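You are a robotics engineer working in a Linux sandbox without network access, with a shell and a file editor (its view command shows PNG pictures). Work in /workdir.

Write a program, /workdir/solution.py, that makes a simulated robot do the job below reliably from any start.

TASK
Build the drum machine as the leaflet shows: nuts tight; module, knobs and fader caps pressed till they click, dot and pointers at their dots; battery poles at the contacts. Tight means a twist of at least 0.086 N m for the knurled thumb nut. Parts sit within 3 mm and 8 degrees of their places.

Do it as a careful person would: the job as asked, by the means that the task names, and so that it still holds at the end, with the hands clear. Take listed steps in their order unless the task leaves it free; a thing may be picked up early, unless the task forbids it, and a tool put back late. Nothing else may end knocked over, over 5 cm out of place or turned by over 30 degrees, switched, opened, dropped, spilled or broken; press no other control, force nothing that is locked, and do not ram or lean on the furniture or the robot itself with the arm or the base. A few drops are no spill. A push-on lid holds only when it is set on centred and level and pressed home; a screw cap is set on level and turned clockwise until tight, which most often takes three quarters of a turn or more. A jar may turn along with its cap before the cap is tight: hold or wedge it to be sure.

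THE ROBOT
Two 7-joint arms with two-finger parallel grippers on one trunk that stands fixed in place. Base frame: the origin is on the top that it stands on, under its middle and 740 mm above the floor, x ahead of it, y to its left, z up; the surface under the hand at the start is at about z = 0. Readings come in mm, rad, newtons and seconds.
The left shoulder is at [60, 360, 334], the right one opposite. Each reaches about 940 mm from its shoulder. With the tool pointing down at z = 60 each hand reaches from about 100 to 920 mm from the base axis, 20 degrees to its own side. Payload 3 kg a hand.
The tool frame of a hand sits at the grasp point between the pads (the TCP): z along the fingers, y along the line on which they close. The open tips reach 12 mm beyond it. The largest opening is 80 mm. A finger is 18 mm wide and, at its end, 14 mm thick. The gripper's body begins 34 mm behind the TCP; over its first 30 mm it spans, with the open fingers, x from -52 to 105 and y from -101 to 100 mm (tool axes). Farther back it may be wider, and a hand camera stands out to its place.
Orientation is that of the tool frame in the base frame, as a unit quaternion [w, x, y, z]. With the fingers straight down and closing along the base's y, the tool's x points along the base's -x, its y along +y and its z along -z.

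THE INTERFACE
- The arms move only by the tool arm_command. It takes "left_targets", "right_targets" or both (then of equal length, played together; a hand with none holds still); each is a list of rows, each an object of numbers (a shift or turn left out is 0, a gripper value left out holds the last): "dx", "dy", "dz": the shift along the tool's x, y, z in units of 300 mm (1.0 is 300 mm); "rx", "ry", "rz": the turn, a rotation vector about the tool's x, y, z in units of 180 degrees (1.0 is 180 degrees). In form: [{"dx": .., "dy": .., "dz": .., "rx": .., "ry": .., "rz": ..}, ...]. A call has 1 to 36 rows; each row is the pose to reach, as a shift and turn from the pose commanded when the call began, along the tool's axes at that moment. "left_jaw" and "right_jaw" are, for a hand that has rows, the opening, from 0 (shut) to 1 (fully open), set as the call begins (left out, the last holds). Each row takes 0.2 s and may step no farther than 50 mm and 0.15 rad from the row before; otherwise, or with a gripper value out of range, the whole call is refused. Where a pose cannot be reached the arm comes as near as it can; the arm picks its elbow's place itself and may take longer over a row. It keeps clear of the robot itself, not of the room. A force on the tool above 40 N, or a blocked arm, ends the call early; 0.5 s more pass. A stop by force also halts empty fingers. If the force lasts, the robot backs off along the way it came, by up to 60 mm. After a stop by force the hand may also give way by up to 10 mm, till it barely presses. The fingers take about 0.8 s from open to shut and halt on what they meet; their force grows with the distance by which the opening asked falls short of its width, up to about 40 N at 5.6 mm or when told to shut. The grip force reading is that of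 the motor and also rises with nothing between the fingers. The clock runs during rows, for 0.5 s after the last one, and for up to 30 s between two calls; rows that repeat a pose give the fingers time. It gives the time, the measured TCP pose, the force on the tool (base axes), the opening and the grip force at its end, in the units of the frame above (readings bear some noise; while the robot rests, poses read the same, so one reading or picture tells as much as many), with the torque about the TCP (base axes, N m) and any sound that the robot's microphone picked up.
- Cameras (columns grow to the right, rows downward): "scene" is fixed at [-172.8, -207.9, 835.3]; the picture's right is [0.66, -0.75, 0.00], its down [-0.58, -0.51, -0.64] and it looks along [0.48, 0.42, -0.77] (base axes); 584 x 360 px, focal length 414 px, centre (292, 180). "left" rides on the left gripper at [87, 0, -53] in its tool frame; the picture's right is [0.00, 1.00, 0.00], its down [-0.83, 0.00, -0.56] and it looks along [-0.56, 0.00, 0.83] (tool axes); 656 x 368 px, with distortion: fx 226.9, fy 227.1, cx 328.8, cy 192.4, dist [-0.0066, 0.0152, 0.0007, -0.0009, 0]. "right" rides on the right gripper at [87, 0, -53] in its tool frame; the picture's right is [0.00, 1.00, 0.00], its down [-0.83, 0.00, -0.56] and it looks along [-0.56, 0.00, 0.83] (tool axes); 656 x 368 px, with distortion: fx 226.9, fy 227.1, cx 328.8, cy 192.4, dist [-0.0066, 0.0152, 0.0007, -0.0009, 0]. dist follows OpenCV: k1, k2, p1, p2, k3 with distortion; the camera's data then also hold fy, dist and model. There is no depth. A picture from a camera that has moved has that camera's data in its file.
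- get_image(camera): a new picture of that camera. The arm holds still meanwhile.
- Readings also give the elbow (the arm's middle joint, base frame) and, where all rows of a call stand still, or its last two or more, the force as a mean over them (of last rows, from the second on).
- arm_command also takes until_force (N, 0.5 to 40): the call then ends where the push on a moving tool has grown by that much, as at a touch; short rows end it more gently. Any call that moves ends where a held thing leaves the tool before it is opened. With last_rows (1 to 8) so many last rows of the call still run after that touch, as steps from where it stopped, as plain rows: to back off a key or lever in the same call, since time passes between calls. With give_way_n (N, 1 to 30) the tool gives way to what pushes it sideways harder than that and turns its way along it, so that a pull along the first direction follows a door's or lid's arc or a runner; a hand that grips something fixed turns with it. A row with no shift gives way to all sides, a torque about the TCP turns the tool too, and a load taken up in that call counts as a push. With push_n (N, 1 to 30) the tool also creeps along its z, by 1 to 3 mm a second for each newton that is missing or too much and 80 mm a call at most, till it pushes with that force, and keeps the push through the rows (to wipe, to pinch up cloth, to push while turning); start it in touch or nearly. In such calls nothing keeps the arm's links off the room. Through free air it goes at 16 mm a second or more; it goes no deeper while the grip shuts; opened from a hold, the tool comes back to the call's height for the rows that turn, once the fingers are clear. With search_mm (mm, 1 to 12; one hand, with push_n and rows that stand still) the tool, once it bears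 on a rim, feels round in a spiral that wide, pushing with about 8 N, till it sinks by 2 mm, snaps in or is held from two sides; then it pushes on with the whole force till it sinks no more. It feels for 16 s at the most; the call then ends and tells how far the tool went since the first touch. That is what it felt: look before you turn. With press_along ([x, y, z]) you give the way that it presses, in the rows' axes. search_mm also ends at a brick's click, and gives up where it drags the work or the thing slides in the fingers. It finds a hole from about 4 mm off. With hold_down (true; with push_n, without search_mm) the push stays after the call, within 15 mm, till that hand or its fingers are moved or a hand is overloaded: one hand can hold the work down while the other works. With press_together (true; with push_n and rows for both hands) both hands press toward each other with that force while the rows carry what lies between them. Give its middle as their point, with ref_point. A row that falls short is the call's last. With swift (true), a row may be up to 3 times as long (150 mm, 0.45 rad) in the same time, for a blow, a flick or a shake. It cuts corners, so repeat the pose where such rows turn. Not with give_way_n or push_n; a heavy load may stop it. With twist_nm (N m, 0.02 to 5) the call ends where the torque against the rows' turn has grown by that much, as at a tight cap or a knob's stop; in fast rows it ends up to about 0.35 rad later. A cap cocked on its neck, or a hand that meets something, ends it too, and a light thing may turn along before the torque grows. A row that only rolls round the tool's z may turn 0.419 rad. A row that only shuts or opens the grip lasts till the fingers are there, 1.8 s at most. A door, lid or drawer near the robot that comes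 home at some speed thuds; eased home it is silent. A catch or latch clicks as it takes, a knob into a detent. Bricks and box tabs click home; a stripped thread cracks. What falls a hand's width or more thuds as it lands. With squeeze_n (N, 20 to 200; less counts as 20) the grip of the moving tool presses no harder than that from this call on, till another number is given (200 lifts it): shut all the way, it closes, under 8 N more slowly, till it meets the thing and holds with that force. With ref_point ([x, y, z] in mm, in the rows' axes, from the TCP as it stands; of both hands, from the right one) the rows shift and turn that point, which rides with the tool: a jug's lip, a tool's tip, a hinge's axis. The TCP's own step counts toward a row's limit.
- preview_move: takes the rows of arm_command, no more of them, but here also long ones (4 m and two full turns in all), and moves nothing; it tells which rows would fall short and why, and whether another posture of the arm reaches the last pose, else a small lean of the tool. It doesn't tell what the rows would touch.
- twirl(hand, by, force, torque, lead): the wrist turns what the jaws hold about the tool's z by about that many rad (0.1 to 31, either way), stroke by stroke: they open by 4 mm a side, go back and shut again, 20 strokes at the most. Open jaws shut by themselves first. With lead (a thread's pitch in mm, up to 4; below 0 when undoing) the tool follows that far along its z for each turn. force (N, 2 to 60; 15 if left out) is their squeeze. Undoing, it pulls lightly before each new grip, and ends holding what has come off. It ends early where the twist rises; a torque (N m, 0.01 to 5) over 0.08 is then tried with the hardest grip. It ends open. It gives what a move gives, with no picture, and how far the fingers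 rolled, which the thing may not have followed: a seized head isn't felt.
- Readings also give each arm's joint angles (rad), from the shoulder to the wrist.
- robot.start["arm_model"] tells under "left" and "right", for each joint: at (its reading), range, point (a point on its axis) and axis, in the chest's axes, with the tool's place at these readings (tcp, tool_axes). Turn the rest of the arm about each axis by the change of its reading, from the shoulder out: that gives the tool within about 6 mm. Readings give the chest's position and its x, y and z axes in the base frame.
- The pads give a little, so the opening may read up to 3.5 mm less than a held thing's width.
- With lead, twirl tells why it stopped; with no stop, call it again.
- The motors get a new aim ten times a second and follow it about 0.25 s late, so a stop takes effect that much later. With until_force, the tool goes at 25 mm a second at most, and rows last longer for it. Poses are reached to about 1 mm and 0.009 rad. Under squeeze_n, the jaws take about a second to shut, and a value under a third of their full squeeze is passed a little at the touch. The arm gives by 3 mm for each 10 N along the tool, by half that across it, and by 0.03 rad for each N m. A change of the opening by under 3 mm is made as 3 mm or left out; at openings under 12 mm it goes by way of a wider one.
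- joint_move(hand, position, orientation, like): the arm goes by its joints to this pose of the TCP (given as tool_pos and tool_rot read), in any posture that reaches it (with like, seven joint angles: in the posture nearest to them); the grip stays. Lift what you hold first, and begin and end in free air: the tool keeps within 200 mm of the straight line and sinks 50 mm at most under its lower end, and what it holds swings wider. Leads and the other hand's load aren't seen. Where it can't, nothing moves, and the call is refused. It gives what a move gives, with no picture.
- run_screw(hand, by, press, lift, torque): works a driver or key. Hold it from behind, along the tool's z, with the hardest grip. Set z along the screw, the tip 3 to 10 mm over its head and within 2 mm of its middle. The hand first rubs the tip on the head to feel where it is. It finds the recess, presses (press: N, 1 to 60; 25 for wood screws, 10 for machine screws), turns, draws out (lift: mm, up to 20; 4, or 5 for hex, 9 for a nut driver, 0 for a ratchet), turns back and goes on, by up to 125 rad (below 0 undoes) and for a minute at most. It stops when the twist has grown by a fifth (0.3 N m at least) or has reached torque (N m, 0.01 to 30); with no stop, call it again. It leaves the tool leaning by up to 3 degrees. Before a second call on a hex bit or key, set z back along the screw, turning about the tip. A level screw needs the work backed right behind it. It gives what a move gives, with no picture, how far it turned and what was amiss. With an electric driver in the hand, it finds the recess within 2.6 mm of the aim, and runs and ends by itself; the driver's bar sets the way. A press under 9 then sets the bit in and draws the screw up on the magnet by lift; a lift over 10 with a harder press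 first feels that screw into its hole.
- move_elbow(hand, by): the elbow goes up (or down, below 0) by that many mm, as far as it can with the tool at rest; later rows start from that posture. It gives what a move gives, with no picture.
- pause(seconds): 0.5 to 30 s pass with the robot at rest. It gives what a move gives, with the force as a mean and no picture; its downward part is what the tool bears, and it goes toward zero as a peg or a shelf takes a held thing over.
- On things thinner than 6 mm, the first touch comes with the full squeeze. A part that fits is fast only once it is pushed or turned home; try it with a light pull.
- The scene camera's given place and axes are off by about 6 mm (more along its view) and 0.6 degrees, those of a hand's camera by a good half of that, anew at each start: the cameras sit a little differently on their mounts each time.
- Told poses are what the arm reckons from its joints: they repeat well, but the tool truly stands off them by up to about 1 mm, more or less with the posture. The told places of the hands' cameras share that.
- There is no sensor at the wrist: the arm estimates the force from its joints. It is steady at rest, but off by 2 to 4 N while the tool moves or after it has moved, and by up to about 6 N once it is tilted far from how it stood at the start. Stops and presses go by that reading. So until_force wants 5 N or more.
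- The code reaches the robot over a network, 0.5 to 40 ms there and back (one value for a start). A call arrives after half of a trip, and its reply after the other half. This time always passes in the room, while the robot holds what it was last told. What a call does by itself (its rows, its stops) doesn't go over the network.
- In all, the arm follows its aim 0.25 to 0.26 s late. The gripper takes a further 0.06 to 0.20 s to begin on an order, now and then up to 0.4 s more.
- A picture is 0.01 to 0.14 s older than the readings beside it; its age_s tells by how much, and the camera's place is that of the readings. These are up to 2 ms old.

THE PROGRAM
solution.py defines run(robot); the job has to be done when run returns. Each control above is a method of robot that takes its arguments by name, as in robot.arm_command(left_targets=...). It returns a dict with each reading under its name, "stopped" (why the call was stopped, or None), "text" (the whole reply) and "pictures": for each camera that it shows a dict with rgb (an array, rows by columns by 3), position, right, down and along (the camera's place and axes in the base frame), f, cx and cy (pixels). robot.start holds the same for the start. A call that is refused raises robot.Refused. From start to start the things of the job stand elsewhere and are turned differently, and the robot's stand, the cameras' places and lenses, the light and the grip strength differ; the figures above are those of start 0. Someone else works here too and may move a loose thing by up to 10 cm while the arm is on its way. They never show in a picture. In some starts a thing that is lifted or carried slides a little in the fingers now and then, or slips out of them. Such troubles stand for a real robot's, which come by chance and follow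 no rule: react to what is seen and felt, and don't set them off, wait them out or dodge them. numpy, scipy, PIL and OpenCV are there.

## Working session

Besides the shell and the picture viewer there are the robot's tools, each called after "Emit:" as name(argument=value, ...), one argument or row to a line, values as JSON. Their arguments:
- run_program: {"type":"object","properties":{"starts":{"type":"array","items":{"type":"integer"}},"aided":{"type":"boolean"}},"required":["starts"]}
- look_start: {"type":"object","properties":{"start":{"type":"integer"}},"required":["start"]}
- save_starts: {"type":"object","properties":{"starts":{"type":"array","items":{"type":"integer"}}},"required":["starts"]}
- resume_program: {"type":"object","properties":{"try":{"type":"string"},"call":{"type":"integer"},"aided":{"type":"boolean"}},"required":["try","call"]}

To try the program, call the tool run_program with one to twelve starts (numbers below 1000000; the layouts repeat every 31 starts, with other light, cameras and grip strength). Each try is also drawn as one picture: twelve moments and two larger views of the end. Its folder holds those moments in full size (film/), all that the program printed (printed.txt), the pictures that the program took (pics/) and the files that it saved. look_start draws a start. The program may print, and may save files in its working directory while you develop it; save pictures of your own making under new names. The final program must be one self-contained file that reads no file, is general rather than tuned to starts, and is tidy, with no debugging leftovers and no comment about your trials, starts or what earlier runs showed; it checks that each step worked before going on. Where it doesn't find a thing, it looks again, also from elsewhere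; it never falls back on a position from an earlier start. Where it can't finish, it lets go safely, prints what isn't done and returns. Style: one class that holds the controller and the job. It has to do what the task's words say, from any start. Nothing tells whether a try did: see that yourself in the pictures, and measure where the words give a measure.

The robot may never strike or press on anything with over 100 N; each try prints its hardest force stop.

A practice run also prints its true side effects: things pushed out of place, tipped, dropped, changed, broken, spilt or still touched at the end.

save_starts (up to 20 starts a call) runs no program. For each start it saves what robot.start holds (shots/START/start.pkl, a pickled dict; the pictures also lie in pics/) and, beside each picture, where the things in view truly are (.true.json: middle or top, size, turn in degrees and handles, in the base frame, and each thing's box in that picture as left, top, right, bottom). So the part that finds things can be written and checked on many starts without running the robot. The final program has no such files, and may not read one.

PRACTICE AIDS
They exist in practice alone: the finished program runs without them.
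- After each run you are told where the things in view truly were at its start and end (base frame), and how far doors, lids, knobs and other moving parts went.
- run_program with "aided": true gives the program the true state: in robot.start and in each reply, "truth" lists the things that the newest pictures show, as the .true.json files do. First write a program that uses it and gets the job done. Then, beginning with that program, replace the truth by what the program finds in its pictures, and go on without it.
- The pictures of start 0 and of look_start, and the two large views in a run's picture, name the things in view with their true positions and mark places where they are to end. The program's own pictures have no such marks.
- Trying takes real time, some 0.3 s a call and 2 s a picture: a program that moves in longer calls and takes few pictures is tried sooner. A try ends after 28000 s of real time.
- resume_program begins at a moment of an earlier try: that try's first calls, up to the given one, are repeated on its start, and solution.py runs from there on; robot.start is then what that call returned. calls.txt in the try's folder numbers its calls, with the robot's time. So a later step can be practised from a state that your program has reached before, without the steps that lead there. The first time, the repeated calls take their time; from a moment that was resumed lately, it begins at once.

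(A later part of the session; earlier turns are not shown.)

Emit:
run_program(
  starts=[0,1,2,3,4,5,6,7,8,9,10,11],
  aided=true,
)

```text
start 0: the program ran to its end; ended at 15 s after 21 calls; force stops 0; side effects: pressed on wally- with the arm or base; picture: runs/025_start0/film.png
truly, at the start (base frame, mm): drum machine case middle [320.0, 281.0, 26.0], turned -90.0 degrees; square battery middle [466.0, 357.0, 9.0], turned -48.0 degrees; red drum pad middle [259.0, 19.0, 9.0], turned 81.0 degrees; blue drum pad middle [134.0, 75.0, 9.0], turned -90.0 degrees; yellow drum pad middle [350.0, 106.0, 9.0], turned -10.0 degrees; blue drum pad middle [478.0, -61.0, 9.0], turned 114.0 degrees; yellow drum pad middle [128.0, 146.0, 9.0], turned -118.0 degrees; red drum pad middle [143.0, -26.0, 9.0], turned 173.0 degrees; face plate middle [210.0, 562.0, 9.0], turned -28.0 degrees; sound module middle [442.0, 704.0, 8.0], turned 118.0 degrees; knurled thumb nut middle [478.0, 62.0, 6.0], turned -100.0 degrees; knurled thumb nut middle [181.0, -122.0, 6.0], turned 113.0 degrees; knurled thumb nut middle [558.0, -19.0, 6.0], turned -24.0 degrees; knurled thumb nut middle [450.0, 165.0, 6.0], turned 102.0 degrees; black pointer knob middle [485.0, 108.0, 9.0], turned -103.0 degrees; teal pointer knob middle [371.0, 33.0, 9.0], turned -67.0 degrees
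truly, at the end (base frame, mm): drum machine case middle [320.0, 281.0, 26.0], turned -90.0 degrees; square battery middle [466.0, 357.0, 9.0], turned -48.0 degrees; red drum pad middle [259.0, 19.0, 9.0], turned 81.0 degrees; blue drum pad middle [134.0, 75.0, 9.0], turned -90.0 degrees; yellow drum pad middle [350.0, 106.0, 9.0], turned -10.0 degrees; blue drum pad middle [478.0, -61.0, 9.0], turned 114.0 degrees; yellow drum pad middle [128.0, 146.0, 9.0], turned -118.0 degrees; red drum pad middle [143.0, -26.0, 9.0], turned 173.0 degrees; face plate middle [210.0, 562.0, 9.0], turned -28.0 degrees; sound module middle [442.0, 704.0, 8.0], turned 118.0 degrees; knurled thumb nut middle [478.0, 62.0, 6.0], turned -100.0 degrees; knurled thumb nut middle [181.0, -122.0, 6.0], turned 113.0 degrees; knurled thumb nut middle [558.0, -19.0, 6.0], turned -24.0 degrees; knurled thumb nut middle [450.0, 165.0, 6.0], turned 102.0 degrees; black pointer knob middle [485.0, 108.0, 9.0], turned -103.0 degrees; teal pointer knob middle [371.0, 33.0, 9.0], turned -67.0 degrees

start 1: the program ran to its end; ended at 20 s after 22 calls; force stops 0; side effects: none; picture: runs/025_start1/film.png
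truly, at the start (base frame, mm): drum machine case middle [320.0, 85.0, 26.0], turned -90.0 degrees; square battery middle [468.0, 160.0, 9.0], turned 79.0 degrees; red drum pad middle [150.0, -36.0, 9.0], turned 155.0 degrees; blue drum pad middle [229.0, -85.0, 9.0], turned 13.0 degrees; yellow drum pad middle [518.0, -175.0, 9.0], turned 88.0 degrees; blue drum pad middle [479.0, -87.0, 9.0], turned 129.0 degrees; yellow drum pad middle [599.0, -253.0, 9.0], turned 142.0 degrees; red drum pad middle [213.0, -248.0, 9.0], turned 97.0 degrees; face plate middle [278.0, 417.0, 9.0], turned 122.0 degrees; knurled thumb nut middle [459.0, 62.0, 6.0], turned 128.0 degrees; knurled thumb nut middle [178.0, 74.0, 6.0], turned 30.0 degrees; knurled thumb nut middle [113.0, -218.0, 6.0], turned 116.0 degrees; knurled thumb nut middle [253.0, -150.0, 6.0], turned 23.0 degrees; black pointer knob middle [318.0, -93.0, 9.0], turned -45.0 degrees; teal pointer knob middle [324.0, -174.0, 9.0], turned -113.0 degrees; black pointer knob middle [408.0, -101.0, 9.0], turned 92.0 degrees
truly, at the end (base frame, mm): drum machine case middle [320.0, 85.0, 26.0], turned -90.0 degrees; square battery middle [468.0, 160.0, 9.0], turned 79.0 degrees; red drum pad middle [150.0, -36.0, 9.0], turned 155.0 degrees; blue drum pad middle [229.0, -85.0, 9.0], turned 13.0 degrees; yellow drum pad middle [518.0, -175.0, 9.0], turned 88.0 degrees; blue drum pad middle [479.0, -87.0, 9.0], turned 129.0 degrees; yellow drum pad middle [599.0, -253.0, 9.0], turned 142.0 degrees; red drum pad middle [213.0, -248.0, 9.0], turned 97.0 degrees; face plate middle [278.0, 417.0, 9.0], turned 122.0 degrees; sound module middle [449.0, 499.0, 8.0], turned -176.0 degrees; knurled thumb nut middle [459.0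, 62.0, 6.0], turned 128.0 degrees; knurled thumb nut middle [178.0, 74.0, 6.0], turned 30.0 degrees; knurled thumb nut middle [113.0, -218.0, 6.0], turned 116.0 degrees; knurled thumb nut middle [253.0, -150.0, 6.0], turned 23.0 degrees; black pointer knob middle [318.0, -93.0, 9.0], turned -45.0 degrees; teal pointer knob middle [324.0, -174.0, 9.0], turned -113.0 degrees

start 2: the program ran to its end; ended at 14 s after 21 calls; force stops 2, the hardest at 40 N; side effects: none; picture: runs/025_start2/film.png
truly, at the start (base frame, mm): drum machine case middle [320.0, 285.0, 26.0], turned -90.0 degrees; square battery middle [466.0, 277.0, 9.0], turned -26.0 degrees; red drum pad middle [480.0, -2.0, 9.0], turned -119.0 degrees; blue drum pad middle [133.0, 79.0, 9.0], turned 62.0 degrees; yellow drum pad middle [109.0, 195.0, 9.0], turned -173.0 degrees; blue drum pad middle [333.0, 44.0, 9.0], turned 121.0 degrees; yellow drum pad middle [198.0, 127.0, 9.0], turned 163.0 degrees; red drum pad middle [488.0, 209.0, 9.0], turned 108.0 degrees; face plate middle [171.0, 625.0, 9.0], turned 91.0 degrees; sound module middle [438.0, 534.0, 8.0], turned -94.0 degrees; knurled thumb nut middle [186.0, 197.0, 6.0], turned -57.0 degrees; knurled thumb nut middle [596.0, 23.0, 6.0], turned -39.0 degrees; knurled thumb nut middle [504.0, 126.0, 6.0], turned 87.0 degrees; knurled thumb nut middle [188.0, 239.0, 6.0], turned -163.0 degrees; black pointer knob middle [395.0, 124.0, 9.0], turned -80.0 degrees; teal pointer knob middle [360.0, -9.0, 9.0], turned 43.0 degrees
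truly, at the end (base frame, mm): drum machine case middle [320.0, 285.0, 26.0], turned -90.0 degrees; square battery middle [466.0, 277.0, 9.0], turned -26.0 degrees; red drum pad middle [480.0, -2.0, 9.0], turned -119.0 degrees; blue drum pad middle [133.0, 79.0, 9.0], turned 62.0 degrees; yellow drum pad middle [109.0, 195.0, 9.0], turned -173.0 degrees; blue drum pad middle [333.0, 44.0, 9.0], turned 121.0 degrees; yellow drum pad middle [198.0, 127.0, 9.0], turned 163.0 degrees; red drum pad middle [488.0, 209.0, 9.0], turned 108.0 degrees; face plate middle [171.0, 625.0, 9.0], turned 91.0 degrees; sound module middle [438.0, 534.0, 8.0], turned -94.0 degrees; knurled thumb nut middle [186.0, 197.0, 6.0], turned -57.0 degrees; knurled thumb nut middle [596.0, 23.0, 6.0], turned -39.0 degrees; knurled thumb nut middle [504.0, 126.0, 6.0], turned 87.0 degrees; knurled thumb nut middle [188.0, 239.0, 6.0], turned -163.0 degrees; black pointer knob middle [395.0, 124.0, 9.0], turned -80.0 degrees; teal pointer knob middle [360.0, -9.0, 9.0], turned 43.0 degrees

start 3: the program ran to its end; ended at 17 s after 22 calls; force stops 2, the hardest at 40 N; side effects: none; picture: runs/025_start3/film.png
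truly, at the start (base frame, mm): drum machine case middle [317.0, 93.0, 26.0], turned -90.0 degrees; square battery middle [462.0, 131.0, 9.0], turned 164.0 degrees; red drum pad middle [169.0, -135.0, 9.0], turned -28.0 degrees; blue drum pad middle [155.0, -27.0, 9.0], turned -72.0 degrees; yellow drum pad middle [160.0, -234.0, 9.0], turned -104.0 degrees; blue drum pad middle [236.0, -68.0, 9.0], turned -81.0 degrees; yellow drum pad middle [373.0, -200.0, 9.0], turned -69.0 degrees; red drum pad middle [483.0, -172.0, 9.0], turned -142.0 degrees; face plate middle [352.0, 349.0, 9.0], turned -88.0 degrees; sound module middle [538.0, 371.0, 8.0], turned -19.0 degrees; knurled thumb nut middle [298.0, -210.0, 6.0], turned -11.0 degrees; knurled thumb nut middle [215.0, -201.0, 6.0], turned -104.0 degrees; knurled thumb nut middle [340.0, -107.0, 6.0], turned -28.0 degrees; knurled thumb nut middle [106.0, -128.0, 6.0], turned -45.0 degrees; black pointer knob middle [448.0, 44.0, 9.0], turned -145.0 degrees; teal pointer knob middle [482.0, -112.0, 9.0], turned -87.0 degrees
truly, at the end (base frame, mm): drum machine case middle [317.0, 93.0, 26.0], turned -90.0 degrees; square battery middle [462.0, 131.0, 9.0], turned 164.0 degrees; red drum pad middle [169.0, -135.0, 9.0], turned -28.0 degrees; blue drum pad middle [155.0, -27.0, 9.0], turned -72.0 degrees; yellow drum pad middle [160.0, -234.0, 9.0], turned -104.0 degrees; blue drum pad middle [236.0, -68.0, 9.0], turned -81.0 degrees; yellow drum pad middle [373.0, -200.0, 9.0], turned -69.0 degrees; red drum pad middle [483.0, -172.0, 9.0], turned -142.0 degrees; face plate middle [352.0, 349.0, 9.0], turned -88.0 degrees; sound module middle [538.0, 371.0, 8.0], turned -19.0 degrees; knurled thumb nut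 middle [298.0, -210.0, 6.0], turned -11.0 degrees; knurled thumb nut middle [215.0, -201.0, 6.0], turned -104.0 degrees; knurled thumb nut middle [340.0, -107.0, 6.0], turned -28.0 degrees; knurled thumb nut middle [106.0, -128.0, 6.0], turned -45.0 degrees; black pointer knob middle [448.0, 44.0, 9.0], turned -145.0 degrees; teal pointer knob middle [482.0, -112.0, 9.0], turned -87.0 degrees

start 4: the program ran to its end; ended at 17 s after 22 calls; force stops 1, the hardest at 40 N; side effects: none; picture: runs/025_start4/film.png
truly, at the start (base frame, mm): drum machine case middle [270.0, 88.0, 26.0], turned -172.0 degrees; square battery middle [437.0, 1.0, 9.0], turned 78.0 degrees; red drum pad middle [264.0, -168.0, 9.0], turned -47.0 degrees; blue drum pad middle [213.0, -261.0, 9.0], turned 173.0 degrees; yellow drum pad middle [333.0, -274.0, 9.0], turned 108.0 degrees; blue drum pad middle [236.0, -61.0, 9.0], turned -136.0 degrees; yellow drum pad middle [457.0, -88.0, 9.0], turned 179.0 degrees; red drum pad middle [47.0, -89.0, 9.0], turned 93.0 degrees; face plate middle [284.0, 375.0, 9.0], turned -139.0 degrees; sound module middle [462.0, 438.0, 8.0], turned 120.0 degrees; knurled thumb nut middle [523.0, -252.0, 6.0], turned -16.0 degrees; knurled thumb nut middle [128.0, -76.0, 6.0], turned -29.0 degrees; knurled thumb nut middle [101.0, -183.0, 6.0], turned 170.0 degrees; knurled thumb nut middle [347.0, -169.0, 6.0], turned 88.0 degrees; black pointer knob middle [335.0, -116.0, 9.0], turned 5.0 degrees; teal pointer knob middle [441.0, -194.0, 9.0], turned -66.0 degrees
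truly, at the end (base frame, mm): drum machine case middle [270.0, 88.0, 26.0], turned -172.0 degrees; square battery middle [437.0, 1.0, 9.0], turned 78.0 degrees; red drum pad middle [264.0, -168.0, 9.0], turned -47.0 degrees; blue drum pad middle [213.0, -261.0, 9.0], turned 173.0 degrees; yellow drum pad middle [333.0, -274.0, 9.0], turned 108.0 degrees; blue drum pad middle [236.0, -61.0, 9.0], turned -136.0 degrees; yellow drum pad middle [457.0, -88.0, 9.0], turned 179.0 degrees; red drum pad middle [47.0, -89.0, 9.0], turned 93.0 degrees; face plate middle [284.0, 375.0, 9.0], turned -139.0 degrees; sound module middle [462.0, 438.0, 8.0], turned 120.0 degrees; knurled thumb nut middle [523.0, -252.0, 6.0], turned -16.0 degrees; knurled thumb nut middle [128.0, -76.0, 6.0], turned -29.0 degrees; knurled thumb nut middle [101.0, -183.0, 6.0], turned 170.0 degrees; knurled thumb nut middle [347.0, -169.0, 6.0], turned 88.0 degrees; black pointer knob middle [335.0, -116.0, 9.0], turned 5.0 degrees; teal pointer knob middle [441.0, -194.0, 9.0], turned -66.0 degrees

start 5: the program ran to its end; ended at 18 s after 22 calls; force stops 0; side effects: none; picture: runs/025_start5/film.png
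truly, at the start (base frame, mm): drum machine case middle [310.0, 31.0, 26.0], turned -90.0 degrees; square battery middle [477.0, 198.0, 9.0], turned 57.0 degrees; red drum pad middle [259.0, -200.0, 9.0], turned -8.0 degrees; blue drum pad middle [153.0, -231.0, 9.0], turned 45.0 degrees; yellow drum pad middle [148.0, -18.0, 9.0], turned 89.0 degrees; blue drum pad middle [235.0, -140.0, 9.0], turned 112.0 degrees; yellow drum pad middle [344.0, -243.0, 9.0], turned -2.0 degrees; red drum pad middle [527.0, -225.0, 9.0], turned 11.0 degrees; face plate middle [275.0, 324.0, 9.0], turned -35.0 degrees; sound module middle [539.0, 363.0, 8.0], turned -86.0 degrees; knurled thumb nut middle [315.0, -161.0, 6.0], turned 88.0 degrees; knurled thumb nut middle [536.0, -362.0, 6.0], turned 61.0 degrees; knurled thumb nut middle [281.0, -261.0, 6.0], turned 92.0 degrees; knurled thumb nut middle [375.0, -163.0, 6.0], turned 127.0 degrees; black pointer knob middle [481.0, 4.0, 9.0], turned 19.0 degrees; teal pointer knob middle [451.0, -274.0, 9.0], turned 102.0 degrees
truly, at the end (base frame, mm): drum machine case middle [310.0, 31.0, 26.0], turned -90.0 degrees; square battery middle [477.0, 198.0, 9.0], turned 57.0 degrees; red drum pad middle [259.0, -200.0, 9.0], turned -8.0 degrees; blue drum pad middle [153.0, -231.0, 9.0], turned 45.0 degrees; yellow drum pad middle [148.0, -18.0, 9.0], turned 89.0 degrees; blue drum pad middle [235.0, -140.0, 9.0], turned 112.0 degrees; yellow drum pad middle [344.0, -243.0, 9.0], turned -2.0 degrees; red drum pad middle [527.0, -225.0, 9.0], turned 11.0 degrees; face plate middle [275.0, 324.0, 9.0], turned -35.0 degrees; sound module middle [539.0, 363.0, 8.0], turned -86.0 degrees; knurled thumb nut middle [315.0, -161.0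, 6.0], turned 88.0 degrees; knurled thumb nut middle [536.0, -362.0, 6.0], turned 61.0 degrees; knurled thumb nut middle [281.0, -261.0, 6.0], turned 92.0 degrees; knurled thumb nut middle [375.0, -163.0, 6.0], turned 127.0 degrees; black pointer knob middle [481.0, 4.0, 9.0], turned 19.0 degrees; teal pointer knob middle [451.0, -274.0, 9.0], turned 102.0 degrees

start 6: the program ran to its end; ended at 17 s after 22 calls; force stops 0; side effects: none; picture: runs/025_start6/film.png
truly, at the start (base frame, mm): drum machine case middle [231.0, 91.0, 26.0], turned 4.0 degrees; square battery middle [567.0, 396.0, 9.0], turned 139.0 degrees; red drum pad middle [137.0, -128.0, 9.0], turned 112.0 degrees; blue drum pad middle [177.0, -301.0, 9.0], turned -71.0 degrees; yellow drum pad middle [174.0, -195.0, 9.0], turned -161.0 degrees; blue drum pad middle [233.0, -103.0, 9.0], turned 148.0 degrees; yellow drum pad middle [314.0, -72.0, 9.0], turned 168.0 degrees; red drum pad middle [326.0, -261.0, 9.0], turned 63.0 degrees; face plate middle [361.0, 446.0, 9.0], turned 148.0 degrees; sound module middle [484.0, 111.0, 8.0], turned 28.0 degrees; knurled thumb nut middle [427.0, 217.0, 6.0], turned -93.0 degrees; knurled thumb nut middle [306.0, 248.0, 6.0], turned 63.0 degrees; knurled thumb nut middle [301.0, -207.0, 6.0], turned 47.0 degrees; knurled thumb nut middle [421.0, 119.0, 6.0], turned -149.0 degrees; black pointer knob middle [288.0, -129.0, 9.0], turned -122.0 degrees; teal pointer knob middle [398.0, -200.0, 9.0], turned 126.0 degrees
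truly, at the end (base frame, mm): drum machine case middle [231.0, 91.0, 26.0], turned 4.0 degrees; square battery middle [567.0, 396.0, 9.0], turned 139.0 degrees; red drum pad middle [137.0, -128.0, 9.0], turned 112.0 degrees; blue drum pad middle [177.0, -301.0, 9.0], turned -71.0 degrees; yellow drum pad middle [174.0, -195.0, 9.0], turned -161.0 degrees; blue drum pad middle [233.0, -103.0, 9.0], turned 148.0 degrees; yellow drum pad middle [314.0, -72.0, 9.0], turned 168.0 degrees; red drum pad middle [326.0, -261.0, 9.0], turned 63.0 degrees; face plate middle [361.0, 446.0, 9.0], turned 148.0 degrees; sound module middle [484.0, 111.0, 8.0], turned 28.0 degrees; knurled thumb nut middle [427.0, 217.0, 6.0], turned -93.0 degrees; knurled thumb nut middle [306.0, 248.0, 6.0], turned 63.0 degrees; knurled thumb nut middle [301.0, -207.0, 6.0], turned 47.0 degrees; knurled thumb nut middle [421.0, 119.0, 6.0], turned -149.0 degrees; black pointer knob middle [288.0, -129.0, 9.0], turned -122.0 degrees; teal pointer knob middle [398.0, -200.0, 9.0], turned 126.0 degrees

start 7: the program ran to its end; ended at 17 s after 21 calls; force stops 0; side effects: none; picture: runs/025_start7/film.png
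truly, at the start (base frame, mm): drum machine case middle [319.0, 167.0, 26.0], turned -91.0 degrees; square battery middle [487.0, 256.0, 9.0], turned -14.0 degrees; red drum pad middle [245.0, -169.0, 9.0], turned -48.0 degrees; blue drum pad middle [72.0, 83.0, 9.0], turned 137.0 degrees; yellow drum pad middle [481.0, -63.0, 9.0], turned -8.0 degrees; blue drum pad middle [168.0, 14.0, 9.0], turned -67.0 degrees; yellow drum pad middle [15.0, -124.0, 9.0], turned -90.0 degrees; red drum pad middle [485.0, 179.0, 9.0], turned -119.0 degrees; face plate middle [342.0, 416.0, 9.0], turned -89.0 degrees; sound module middle [481.0, 316.0, 8.0], turned 46.0 degrees; knurled thumb nut middle [198.0, 268.0, 6.0], turned 176.0 degrees; knurled thumb nut middle [497.0, 32.0, 6.0], turned 3.0 degrees; knurled thumb nut middle [254.0, -4.0, 6.0], turned -52.0 degrees; knurled thumb nut middle [323.0, -7.0, 6.0], turned -94.0 degrees; black pointer knob middle [359.0, -49.0, 9.0], turned 52.0 degrees; teal pointer knob middle [300.0, -132.0, 9.0], turned -95.0 degrees
truly, at the end (base frame, mm): drum machine case middle [319.0, 167.0, 26.0], turned -91.0 degrees; square battery middle [487.0, 256.0, 9.0], turned -14.0 degrees; red drum pad middle [245.0, -169.0, 9.0], turned -48.0 degrees; blue drum pad middle [72.0, 83.0, 9.0], turned 137.0 degrees; yellow drum pad middle [481.0, -63.0, 9.0], turned -8.0 degrees; blue drum pad middle [168.0, 14.0, 9.0], turned -67.0 degrees; yellow drum pad middle [15.0, -124.0, 9.0], turned -90.0 degrees; red drum pad middle [485.0, 179.0, 9.0], turned -119.0 degrees; face plate middle [342.0, 416.0, 9.0], turned -89.0 degrees; sound module middle [481.0, 316.0, 8.0], turned 46.0 degrees; knurled thumb nut middle [198.0, 268.0, 6.0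], turned 176.0 degrees; knurled thumb nut middle [497.0, 32.0, 6.0], turned 3.0 degrees; knurled thumb nut middle [254.0, -4.0, 6.0], turned -52.0 degrees; knurled thumb nut middle [323.0, -7.0, 6.0], turned -94.0 degrees; black pointer knob middle [359.0, -49.0, 9.0], turned 52.0 degrees; teal pointer knob middle [300.0, -132.0, 9.0], turned -95.0 degrees

start 8: the program ran to its end; ended at 17 s after 22 calls; force stops 3, the hardest at 40 N; side effects: none; picture: runs/025_start8/film.png
truly, at the start (base frame, mm): drum machine case middle [314.0, -88.0, 26.0], turned -91.0 degrees; square battery middle [442.0, 108.0, 9.0], turned 35.0 degrees; blue drum pad middle [158.0, -216.0, 9.0], turned 27.0 degrees; yellow drum pad middle [239.0, -250.0, 9.0], turned 107.0 degrees; blue drum pad middle [202.0, -311.0, 9.0], turned -135.0 degrees; yellow drum pad middle [396.0, -403.0, 9.0], turned -99.0 degrees; red drum pad middle [453.0, -111.0, 9.0], turned -127.0 degrees; face plate middle [257.0, 243.0, 9.0], turned -75.0 degrees; sound module middle [649.0, 184.0, 8.0], turned 139.0 degrees; knurled thumb nut middle [471.0, -51.0, 6.0], turned -110.0 degrees; knurled thumb nut middle [351.0, -448.0, 6.0], turned 90.0 degrees; knurled thumb nut middle [120.0, -119.0, 6.0], turned 13.0 degrees; knurled thumb nut middle [581.0, -410.0, 6.0], turned 35.0 degrees; black pointer knob middle [362.0, -244.0, 9.0], turned -162.0 degrees; teal pointer knob middle [365.0, -312.0, 9.0], turned -176.0 degrees; black pointer knob middle [409.0, -277.0, 9.0], turned -159.0 degrees
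truly, at the end (base frame, mm): drum machine case middle [314.0, -88.0, 26.0], turned -91.0 degrees; square battery middle [442.0, 108.0, 9.0], turned 35.0 degrees; red drum pad middle [158.0, -498.0, 9.0], turned 155.0 degrees; blue drum pad middle [158.0, -216.0, 9.0], turned 27.0 degrees; yellow drum pad middle [239.0, -250.0, 9.0], turned 107.0 degrees; blue drum pad middle [202.0, -311.0, 9.0], turned -135.0 degrees; yellow drum pad middle [396.0, -403.0, 9.0], turned -99.0 degrees; red drum pad middle [453.0, -111.0, 9.0], turned -127.0 degrees; face plate middle [257.0, 243.0, 9.0], turned -75.0 degrees; sound module middle [649.0, 184.0, 8.0], turned 139.0 degrees; knurled thumb nut middle [471.0, -51.0, 6.0], turned -110.0 degrees; knurled thumb nut middle [351.0, -448.0, 6.0], turned 90.0 degrees; knurled thumb nut middle [120.0, -119.0, 6.0], turned 13.0 degrees; knurled thumb nut middle [581.0, -410.0, 6.0], turned 35.0 degrees; black pointer knob middle [362.0, -244.0, 9.0], turned -162.0 degrees; teal pointer knob middle [365.0, -312.0, 9.0], turned -176.0 degrees

start 9: the program ran to its end; ended at 17 s after 22 calls; force stops 2, the hardest at 40 N; side effects: none; picture: runs/025_start9/film.png
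truly, at the start (base frame, mm): drum machine case middle [209.0, 112.0, 26.0], turned -148.0 degrees; square battery middle [422.0, 185.0, 9.0], turned 164.0 degrees; red drum pad middle [280.0, -73.0, 9.0], turned -117.0 degrees; blue drum pad middle [380.0, -237.0, 9.0], turned 146.0 degrees; yellow drum pad middle [220.0, -171.0, 9.0], turned 123.0 degrees; blue drum pad middle [410.0, -23.0, 9.0], turned 33.0 degrees; yellow drum pad middle [108.0, -91.0, 9.0], turned 40.0 degrees; red drum pad middle [416.0, 103.0, 9.0], turned -23.0 degrees; face plate middle [254.0, 414.0, 9.0], turned -128.0 degrees; sound module middle [470.0, 370.0, 8.0], turned -143.0 degrees; knurled thumb nut middle [500.0, -261.0, 6.0], turned -118.0 degrees; knurled thumb nut middle [254.0, -270.0, 6.0], turned 23.0 degrees; knurled thumb nut middle [165.0, -202.0, 6.0], turned -30.0 degrees; knurled thumb nut middle [587.0, -115.0, 6.0], turned 64.0 degrees; black pointer knob middle [299.0, -143.0, 9.0], turned -57.0 degrees; teal pointer knob middle [446.0, -79.0, 9.0], turned -73.0 degrees
truly, at the end (base frame, mm): drum machine case middle [209.0, 112.0, 26.0], turned -148.0 degrees; square battery middle [422.0, 185.0, 9.0], turned 164.0 degrees; red drum pad middle [280.0, -73.0, 9.0], turned -117.0 degrees; blue drum pad middle [380.0, -237.0, 9.0], turned 146.0 degrees; yellow drum pad middle [220.0, -171.0, 9.0], turned 123.0 degrees; blue drum pad middle [410.0, -23.0, 9.0], turned 33.0 degrees; yellow drum pad middle [108.0, -91.0, 9.0], turned 40.0 degrees; red drum pad middle [416.0, 103.0, 9.0], turned -23.0 degrees; face plate middle [254.0, 414.0, 9.0], turned -128.0 degrees; sound module middle [470.0, 370.0, 8.0], turned -143.0 degrees; knurled thumb nut middle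 [500.0, -261.0, 6.0], turned -118.0 degrees; knurled thumb nut middle [254.0, -270.0, 6.0], turned 23.0 degrees; knurled thumb nut middle [165.0, -202.0, 6.0], turned -30.0 degrees; knurled thumb nut middle [587.0, -115.0, 6.0], turned 64.0 degrees; black pointer knob middle [299.0, -143.0, 9.0], turned -57.0 degrees; teal pointer knob middle [446.0, -79.0, 9.0], turned -73.0 degrees

start 10: the program ran to its end; ended at 14 s after 21 calls; force stops 2, the hardest at 40 N; side effects: none; picture: runs/025_start10/film.png
truly, at the start (base frame, mm): drum machine case middle [320.0, 285.0, 26.0], turned -90.0 degrees; square battery middle [523.0, 607.0, 9.0], turned -30.0 degrees; red drum pad middle [310.0, 64.0, 9.0], turned -24.0 degrees; blue drum pad middle [74.0, 154.0, 9.0], turned -9.0 degrees; yellow drum pad middle [154.0, 107.0, 9.0], turned -3.0 degrees; blue drum pad middle [218.0, -43.0, 9.0], turned 171.0 degrees; yellow drum pad middle [159.0, 187.0, 9.0], turned -73.0 degrees; red drum pad middle [489.0, 322.0, 9.0], turned 159.0 degrees; face plate middle [240.0, 569.0, 9.0], turned 141.0 degrees; sound module middle [417.0, 488.0, 8.0], turned 105.0 degrees; knurled thumb nut middle [452.0, -86.0, 6.0], turned -156.0 degrees; knurled thumb nut middle [373.0, 135.0, 6.0], turned -78.0 degrees; knurled thumb nut middle [268.0, -62.0, 6.0], turned -179.0 degrees; knurled thumb nut middle [511.0, -7.0, 6.0], turned 6.0 degrees; black pointer knob middle [465.0, 199.0, 9.0], turned -71.0 degrees; teal pointer knob middle [378.0, 47.0, 9.0], turned 33.0 degrees
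truly, at the end (base frame, mm): drum machine case middle [320.0, 285.0, 26.0], turned -90.0 degrees; square battery middle [523.0, 607.0, 9.0], turned -30.0 degrees; red drum pad middle [310.0, 64.0, 9.0], turned -24.0 degrees; blue drum pad middle [74.0, 154.0, 9.0], turned -9.0 degrees; yellow drum pad middle [154.0, 107.0, 9.0], turned -3.0 degrees; blue drum pad middle [218.0, -43.0, 9.0], turned 171.0 degrees; yellow drum pad middle [159.0, 187.0, 9.0], turned -73.0 degrees; red drum pad middle [489.0, 322.0, 9.0], turned 159.0 degrees; face plate middle [240.0, 569.0, 9.0], turned 141.0 degrees; sound module middle [417.0, 488.0, 8.0], turned 105.0 degrees; knurled thumb nut middle [452.0, -86.0, 6.0], turned -156.0 degrees; knurled thumb nut middle [373.0, 135.0, 6.0], turned -78.0 degrees; knurled thumb nut middle [268.0, -62.0, 6.0], turned -179.0 degrees; knurled thumb nut middle [511.0, -7.0, 6.0], turned 6.0 degrees; black pointer knob middle [465.0, 199.0, 9.0], turned -71.0 degrees; teal pointer knob middle [378.0, 47.0, 9.0], turned 33.0 degrees

start 11: the program ran to its end; ended at 20 s after 22 calls; force stops 1, the hardest at 40 N; side effects: none; picture: runs/025_start11/film.png
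truly, at the start (base frame, mm): drum machine case middle [312.0, 97.0, 26.0], turned -91.0 degrees; square battery middle [456.0, 81.0, 9.0], turned 28.0 degrees; red drum pad middle [80.0, 50.0, 9.0], turned 129.0 degrees; blue drum pad middle [489.0, -142.0, 9.0], turned 99.0 degrees; yellow drum pad middle [292.0, -180.0, 9.0], turned -108.0 degrees; blue drum pad middle [232.0, -100.0, 9.0], turned 154.0 degrees; yellow drum pad middle [93.0, -72.0, 9.0], turned 83.0 degrees; red drum pad middle [628.0, -180.0, 9.0], turned -76.0 degrees; face plate middle [391.0, 353.0, 9.0], turned 3.0 degrees; sound module middle [466.0, 143.0, 8.0], turned 172.0 degrees; knurled thumb nut middle [179.0, 169.0, 6.0], turned 147.0 degrees; knurled thumb nut middle [430.0, -61.0, 6.0], turned -84.0 degrees; knurled thumb nut middle [234.0, -224.0, 6.0], turned -130.0 degrees; knurled thumb nut middle [538.0, -325.0, 6.0], turned 169.0 degrees; black pointer knob middle [341.0, -83.0, 9.0], turned 22.0 degrees; teal pointer knob middle [363.0, -202.0, 9.0], turned -13.0 degrees
truly, at the end (base frame, mm): drum machine case middle [312.0, 97.0, 26.0], turned -91.0 degrees; square battery middle [456.0, 81.0, 9.0], turned 28.0 degrees; red drum pad middle [80.0, 50.0, 9.0], turned 129.0 degrees; blue drum pad middle [489.0, -142.0, 9.0], turned 99.0 degrees; yellow drum pad middle [292.0, -180.0, 9.0], turned -108.0 degrees; blue drum pad middle [232.0, -100.0, 9.0], turned 154.0 degrees; yellow drum pad middle [93.0, -72.0, 9.0], turned 83.0 degrees; red drum pad middle [628.0, -180.0, 9.0], turned -76.0 degrees; face plate middle [391.0, 353.0, 9.0], turned 3.0 degrees; sound module middle [466.0, 143.0, 8.0], turned 172.0 degrees; knurled thumb nut middle [179.0, 169.0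, 6.0], turned 147.0 degrees; knurled thumb nut middle [430.0, -61.0, 6.0], turned -84.0 degrees; knurled thumb nut middle [234.0, -224.0, 6.0], turned -130.0 degrees; knurled thumb nut middle [538.0, -325.0, 6.0], turned 169.0 degrees; black pointer knob middle [341.0, -83.0, 9.0], turned 22.0 degrees; teal pointer knob middle [363.0, -202.0, 9.0], turned -13.0 degrees
```

```bash
cd /workdir; for d in $(ls -d runs/*_* | tail -12); do echo $d $(head -1 $d/log.txt) $(tail -2 $d/log.txt) $(grep -c REFUSED $d/log.txt); done; cat $(ls -d runs/*_* | tail -1)/log.txt
```

```text
runs/025_start0 1798127482.0705328 1798127506.6362808 real time 25 cpu 1 calls 20 1
runs/025_start1 1798127503.5013402 1798127531.7870598 real time 28 cpu 1 calls 22 0
runs/025_start10 1798127480.2348359 1798127504.4146063 real time 24 cpu 1 calls 20 1
runs/025_start11 1798127461.6667993 1798127489.8443036 real time 28 cpu 1 calls 22 0
runs/025_start2 1798127461.648082 1798127483.671056 real time 22 cpu 1 calls 20 1
runs/025_start3 1798127460.9528804 1798127485.7869606 real time 25 cpu 1 calls 22 0
runs/025_start4 1798127479.5864625 1798127506.6615956 real time 27 cpu 1 calls 22 0
runs/025_start5 1798127480.8983474 1798127509.0614755 real time 28 cpu 1 calls 22 0
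runs/025_start6 1798127504.31031 1798127530.435479 real time 26 cpu 1 calls 22 0
runs/025_start7 1798127461.5835497 1798127487.6729405 real time 26 cpu 1 calls 20 1
runs/025_start8 1798127503.6644976 1798127530.9643207 real time 27 cpu 1 calls 22 0
runs/025_start9 1798127501.1303928 1798127529.0190148 real time 28 cpu 1 calls 22 0
1798127501.1303928
  #1 pic 0 scene start
  #2 pic 1 left start
  #3 pic 2 right start
  #4 arm_c l {'left_targets': 4} -> [521.9 227.2 380.3] y0.1 t0.0 F[-0.6, -1.2, -0.4] T[0.18, -0.11, 0.02] w80.1 g0.1 q[-0.17 -0.24 -0.1   2.2  -0.02  1.17 -0.26] t2 r1.2  
  #5 arm_c r {'right_targets': 4} -> [ 575.2 -178.6  380.3] y0.1 t0.1 F[1.4, 0.0, -0.6] T[-0.03, 0.18, -0.08] w80.1 g0.1 q[ 0.24 -0.04  0.09  1.99  0.    1.19  0.33] t3 r1.2  
  #6 joint l {} -> [354.2 662.6 350.5] y60.1 t30.2 F[0.0, 0.9, -0.6] T[-0.08, -0.06, -0.04] w80.1 g0.0 q[ 0.86 -0.06 -0.01  2.05 -0.1   1.67 -0.18] t6 r1.9  
  #7 pic 3 left survey
  #8 joint r {} -> [ 321.7 -105.4  350.5] y30.1 t29.9 F[0.5, -0.8, -0.7] T[0.08, 0.11, -0.04] w80.1 g0.0 q[ 0.69 -0.24  0.03  2.24  0.1   1.65  0.17] t7 r1.5  
  #9 pic 4 right survey
  #10 joint r {} -> [587.8 -96.4 368.4] y30.5 t30.0 F[0.8, -0.7, 1.0] T[0.27, 0.03, -0.08] w80.1 g0.1 q[ 0.52  0.5  -0.06  1.23  0.    1.93 -0.08] t10 r2.5 STOP stopped (right hand): the arm was blocked (hand on something outside); the commanded pose is now the measured one the right wrist leant on something, up to 183 N | hardest press of base, trunk or arm so far: 44 N | stops so far: 1 | stopped (right hand): the arm was blocked (hand on something outside); the commanded pose is now the measured one
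  #11 pic 5 right survey
  #12 joint r {} -> [ 585.7 -117.9  367.8] y28.9 t30.0 F[0.5, 0.1, -0.8] T[0.06, 0.09, 0.08] w80.1 g0.1 q[ 0.49  0.46 -0.07  1.3   0.    1.91 -0.09] t12 r1.4 STOP stopped (right hand): the arm was blocked; the commanded pose is now the measured one the right wrist leant on something, up to 37 N | hardest press of base, trunk or arm so far: 44 N | stops so far: 2 | stopped (right hand): the arm was blocked; the commanded pose is now the measured one
  #13 pic 6 right survey
  #14 joint r {} -> [ 594.6 -179.3  369.9] y23.8 t29.8 F[-0.5, 0.6, -0.1] T[-0.19, 0.16, 0.14] w80.1 g0.0 q[ 0.43  0.4  -0.11  1.39 -0.01  1.87 -0.1 ] t14 r1.3 STOP stopped (right hand): the force on the tool passed its limit at 40 N (the readings are from after the stop); the commanded pose is now the measured one the right wrist leant on something, up to 94 N | hardest press of base, trunk or arm so far: 89 N | stops so far: 3, the hardest at 40 N | stopped (right hand): the force on the tool passed its limit at 40 N (the readings are from after the stop); the commanded pose is now the measured one
  #15 pic 7 right survey
  #16 pic 8 scene survey
  #17 joint l {} -> [606.1 539.9 356.7] y34.9 t30.2 F[-1.0, 2.6, -0.5] T[-0.38, -0.22, 0.11] w80.1 g0.1 q[ 0.37  0.43 -0.    1.38 -0.13  1.85 -0.24] t16 r1.9 STOP stopped (left hand): the force on the tool passed its limit at 40 N (the readings are from after the stop); the commanded pose is now the measured one the left wrist leant on something, up to 38 N | hardest press of base, trunk or arm so far: 89 N | stops so far: 4, the hardest at 40 N | stopped (left hand): the force on the tool passed its limit at 40 N (the readings are from after the stop); the commanded pose is now the measured one
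  #18 pic 9 left survey
  #19 joint l {} -> [606.1 539.7 356.8] y34.9 t30.2 F[-1.1, 2.2, -0.6] T[-0.33, -0.2, 0.09] w80.1 g0.0 q[ 0.37  0.43 -0.    1.38 -0.13  1.85 -0.24] t16 r0.6 STOP stopped (left hand): the arm was blocked (hand on something outside); the commanded pose is now the measured one the left wrist leant on something, up to 31 N | hardest press of base, trunk or arm so far: 89 N | stops so far: 5, the hardest at 40 N | stopped (left hand): the arm was blocked (hand on something outside); the commanded pose is now the measured one
  #20 pic 10 left survey
  #21 joint l {} -> [605.7 536.8 357. ] y34.7 t30.2 F[-0.4, 3.2, -0.9] T[-0.39, -0.09, 0.11] w80.1 g0.0 q[ 0.36  0.42 -0.    1.39 -0.13  1.85 -0.25] t17 r1.0 STOP stopped (left hand): the arm was blocked (hand on something outside); the commanded pose is now the measured one the left wrist leant on something, up to 15 N | hardest press of base, trunk or arm so far: 89 N | stops so far: 6, the hardest at 40 N | stopped (left hand): the arm was blocked (hand on something outside); the commanded pose is now the measured one
  #22 pic 11 left survey
1798127529.0190148
real time 28 cpu 1 calls 22
```

```bash
cd /workdir
for s in 0 1 2 3 4 5 6 7 8 9 10 11; do echo == $s; grep -E 'STOP|REFUSED|leant' runs/025_start$s/log.txt | sed -E 's/F\[.*STOP//; s/; the commanded pose is now the measured one//g' | cut -c1-230 | head -2; done
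```

```text
== 0
  #10 joint r {} -> [597.5 -97.5 370. ] y30.7 t30.7  stopped (right hand): the arm was blocked (hand on something outside) the right wrist leant on something, up to 165 N | hardest press of base, trunk or arm so far: 153 N | stops
  #12 joint r {} -> [ 597.6 -100.1  370.1] y31.0 t30.6  stopped (right hand): the arm was blocked (hand on something outside) the right wrist leant on something, up to 35 N | hardest press of base, trunk or arm so far: 153 N | sto
== 1
  #10 joint r {} -> [586.2 -96.5 369.5] y30.5 t30.4  stopped (right hand): the arm was blocked (hand on something outside) the right wrist leant on something, up to 111 N | hardest press of base, trunk or arm so far: 97 N | stops 
  #12 joint r {} -> [ 584.1 -118.6  368.6] y28.8 t30.4  stopped (right hand): the arm was blocked (hand on something outside) the right wrist leant on something, up to 39 N | hardest press of base, trunk or arm so far: 97 N | stop
== 2
  #10 joint r {} -> [585.5 -96.8 369. ] y30.4 t30.6  stopped (right hand): the arm was blocked (hand on something outside) the right wrist leant on something, up to 109 N | hardest press of base, trunk or arm so far: 109 N | stops
  #12 joint r {} -> [ 596.  -117.4  367.7] y28.6 t30.5  stopped (right hand): the force on the tool passed its limit at 40 N (the readings are from after the stop) the right wrist leant on something, up to 36 N | hardest press of 
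== 3
  #10 joint r {} -> [587.3 -97.2 368.8] y30.3 t30.3  stopped (right hand): the arm was blocked (hand on something outside) the right wrist leant on something, up to 82 N | hardest press of base, trunk or arm so far: 80 N | stops s
  #12 joint r {} -> [ 597.3 -116.6  368.6] y28.5 t30.3  stopped (right hand): the force on the tool passed its limit at 40 N (the readings are from after the stop) the right wrist leant on something, up to 51 N | hardest press of 
== 4
  #10 joint r {} -> [599.9 -97.9 368.2] y30.3 t30.1  stopped (right hand): the arm was blocked (hand on something outside) the right wrist leant on something, up to 76 N | hardest press of base, trunk or arm so far: 60 N | stops s
  #12 joint r {} -> [587.8 -99.2 367.7] y30.6 t30.2  stopped (right hand): the arm was blocked (hand on something outside) the right wrist leant on something, up to 47 N | hardest press of base, trunk or arm so far: 60 N | stops s
== 5
  #10 joint r {} -> [600.7 -96.8 368.1] y30.8 t30.0  stopped (right hand): the arm was blocked (hand on something outside) the right wrist leant on something, up to 70 N | hardest press of base, trunk or arm so far: 56 N | stops s
  #12 joint r {} -> [588.  -96.4 368. ] y31.3 t29.9  stopped (right hand): the arm was blocked (hand on something outside) the right wrist leant on something, up to 72 N | hardest press of base, trunk or arm so far: 58 N | stops s
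== 6
  #10 joint r {} -> [589.3 -95.9 367.6] y30.4 t29.9  stopped (right hand): the arm was blocked (hand on something outside) the right wrist leant on something, up to 145 N | hardest press of base, trunk or arm so far: 32 N | stops 
  #12 joint r {} -> [ 599.4 -116.7  366.8] y28.5 t29.7  stopped (right hand): the arm was blocked the right wrist leant on something, up to 28 N | hardest press of base, trunk or arm so far: 32 N | stops so far: 2 | stopped (right
== 7
  #10 joint r {} -> [598.7 -97.5 369.3] y30.4 t30.4  stopped (right hand): the arm was blocked (hand on something outside) the right wrist leant on something, up to 84 N | hardest press of base, trunk or arm so far: 84 N | stops s
  #12 joint r {} -> [586.1 -98.7 368.8] y30.8 t30.3  stopped (right hand): the arm was blocked (hand on something outside) the right wrist leant on something, up to 42 N | hardest press of base, trunk or arm so far: 84 N | stops s
== 8
  #6 joint l {} -> [681.2 204.5 376.1] y12.2 t6.4  stopped (left hand): the force on the tool passed its limit at 40 N (the readings are from after the stop) the left wrist leant on something, up to 52 N | hardest press of base, t
  #8 joint r {} -> [ 433.9 -312.8  371.4] y12.6 t6.2  stopped (left hand): the arm was blocked (hand on something outside) the left wrist leant on something, up to 56 N | hardest press of base, trunk or arm so far: 53 N | stops so
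== 9
  #10 joint r {} -> [587.8 -96.4 368.4] y30.5 t30.0  stopped (right hand): the arm was blocked (hand on something outside) the right wrist leant on something, up to 183 N | hardest press of base, trunk or arm so far: 44 N | stops 
  #12 joint r {} -> [ 585.7 -117.9  367.8] y28.9 t30.0  stopped (right hand): the arm was blocked the right wrist leant on something, up to 37 N | hardest press of base, trunk or arm so far: 44 N | stops so far: 2 | stopped (right
== 10
  #10 joint r {} -> [600.7 -97.3 368.1] y30.2 t29.8  stopped (right hand): the force on the tool passed its limit at 40 N (the readings are from after the stop) the right wrist leant on something, up to 85 N | hardest press of bas
  #12 joint r {} -> [600.4 -99.  368. ] y30.3 t29.9  stopped (right hand): the arm was blocked (hand on something outside) the right wrist leant on something, up to 30 N | hardest press of base, trunk or arm so far: 49 N | stops s
== 11
  #10 joint r {} -> [589.4 -96.2 367.6] y30.1 t29.9  stopped (right hand): the arm was blocked (hand on something outside) the right wrist leant on something, up to 167 N | stops so far: 1 | stopped (right hand): the arm was block
  #12 joint r {} -> [ 598.7 -114.9  366.9] y28.4 t29.9  stopped (right hand): the force on the tool passed its limit at 40 N (the readings are from after the stop) the right wrist leant on something, up to 43 N | hardest press of 
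```

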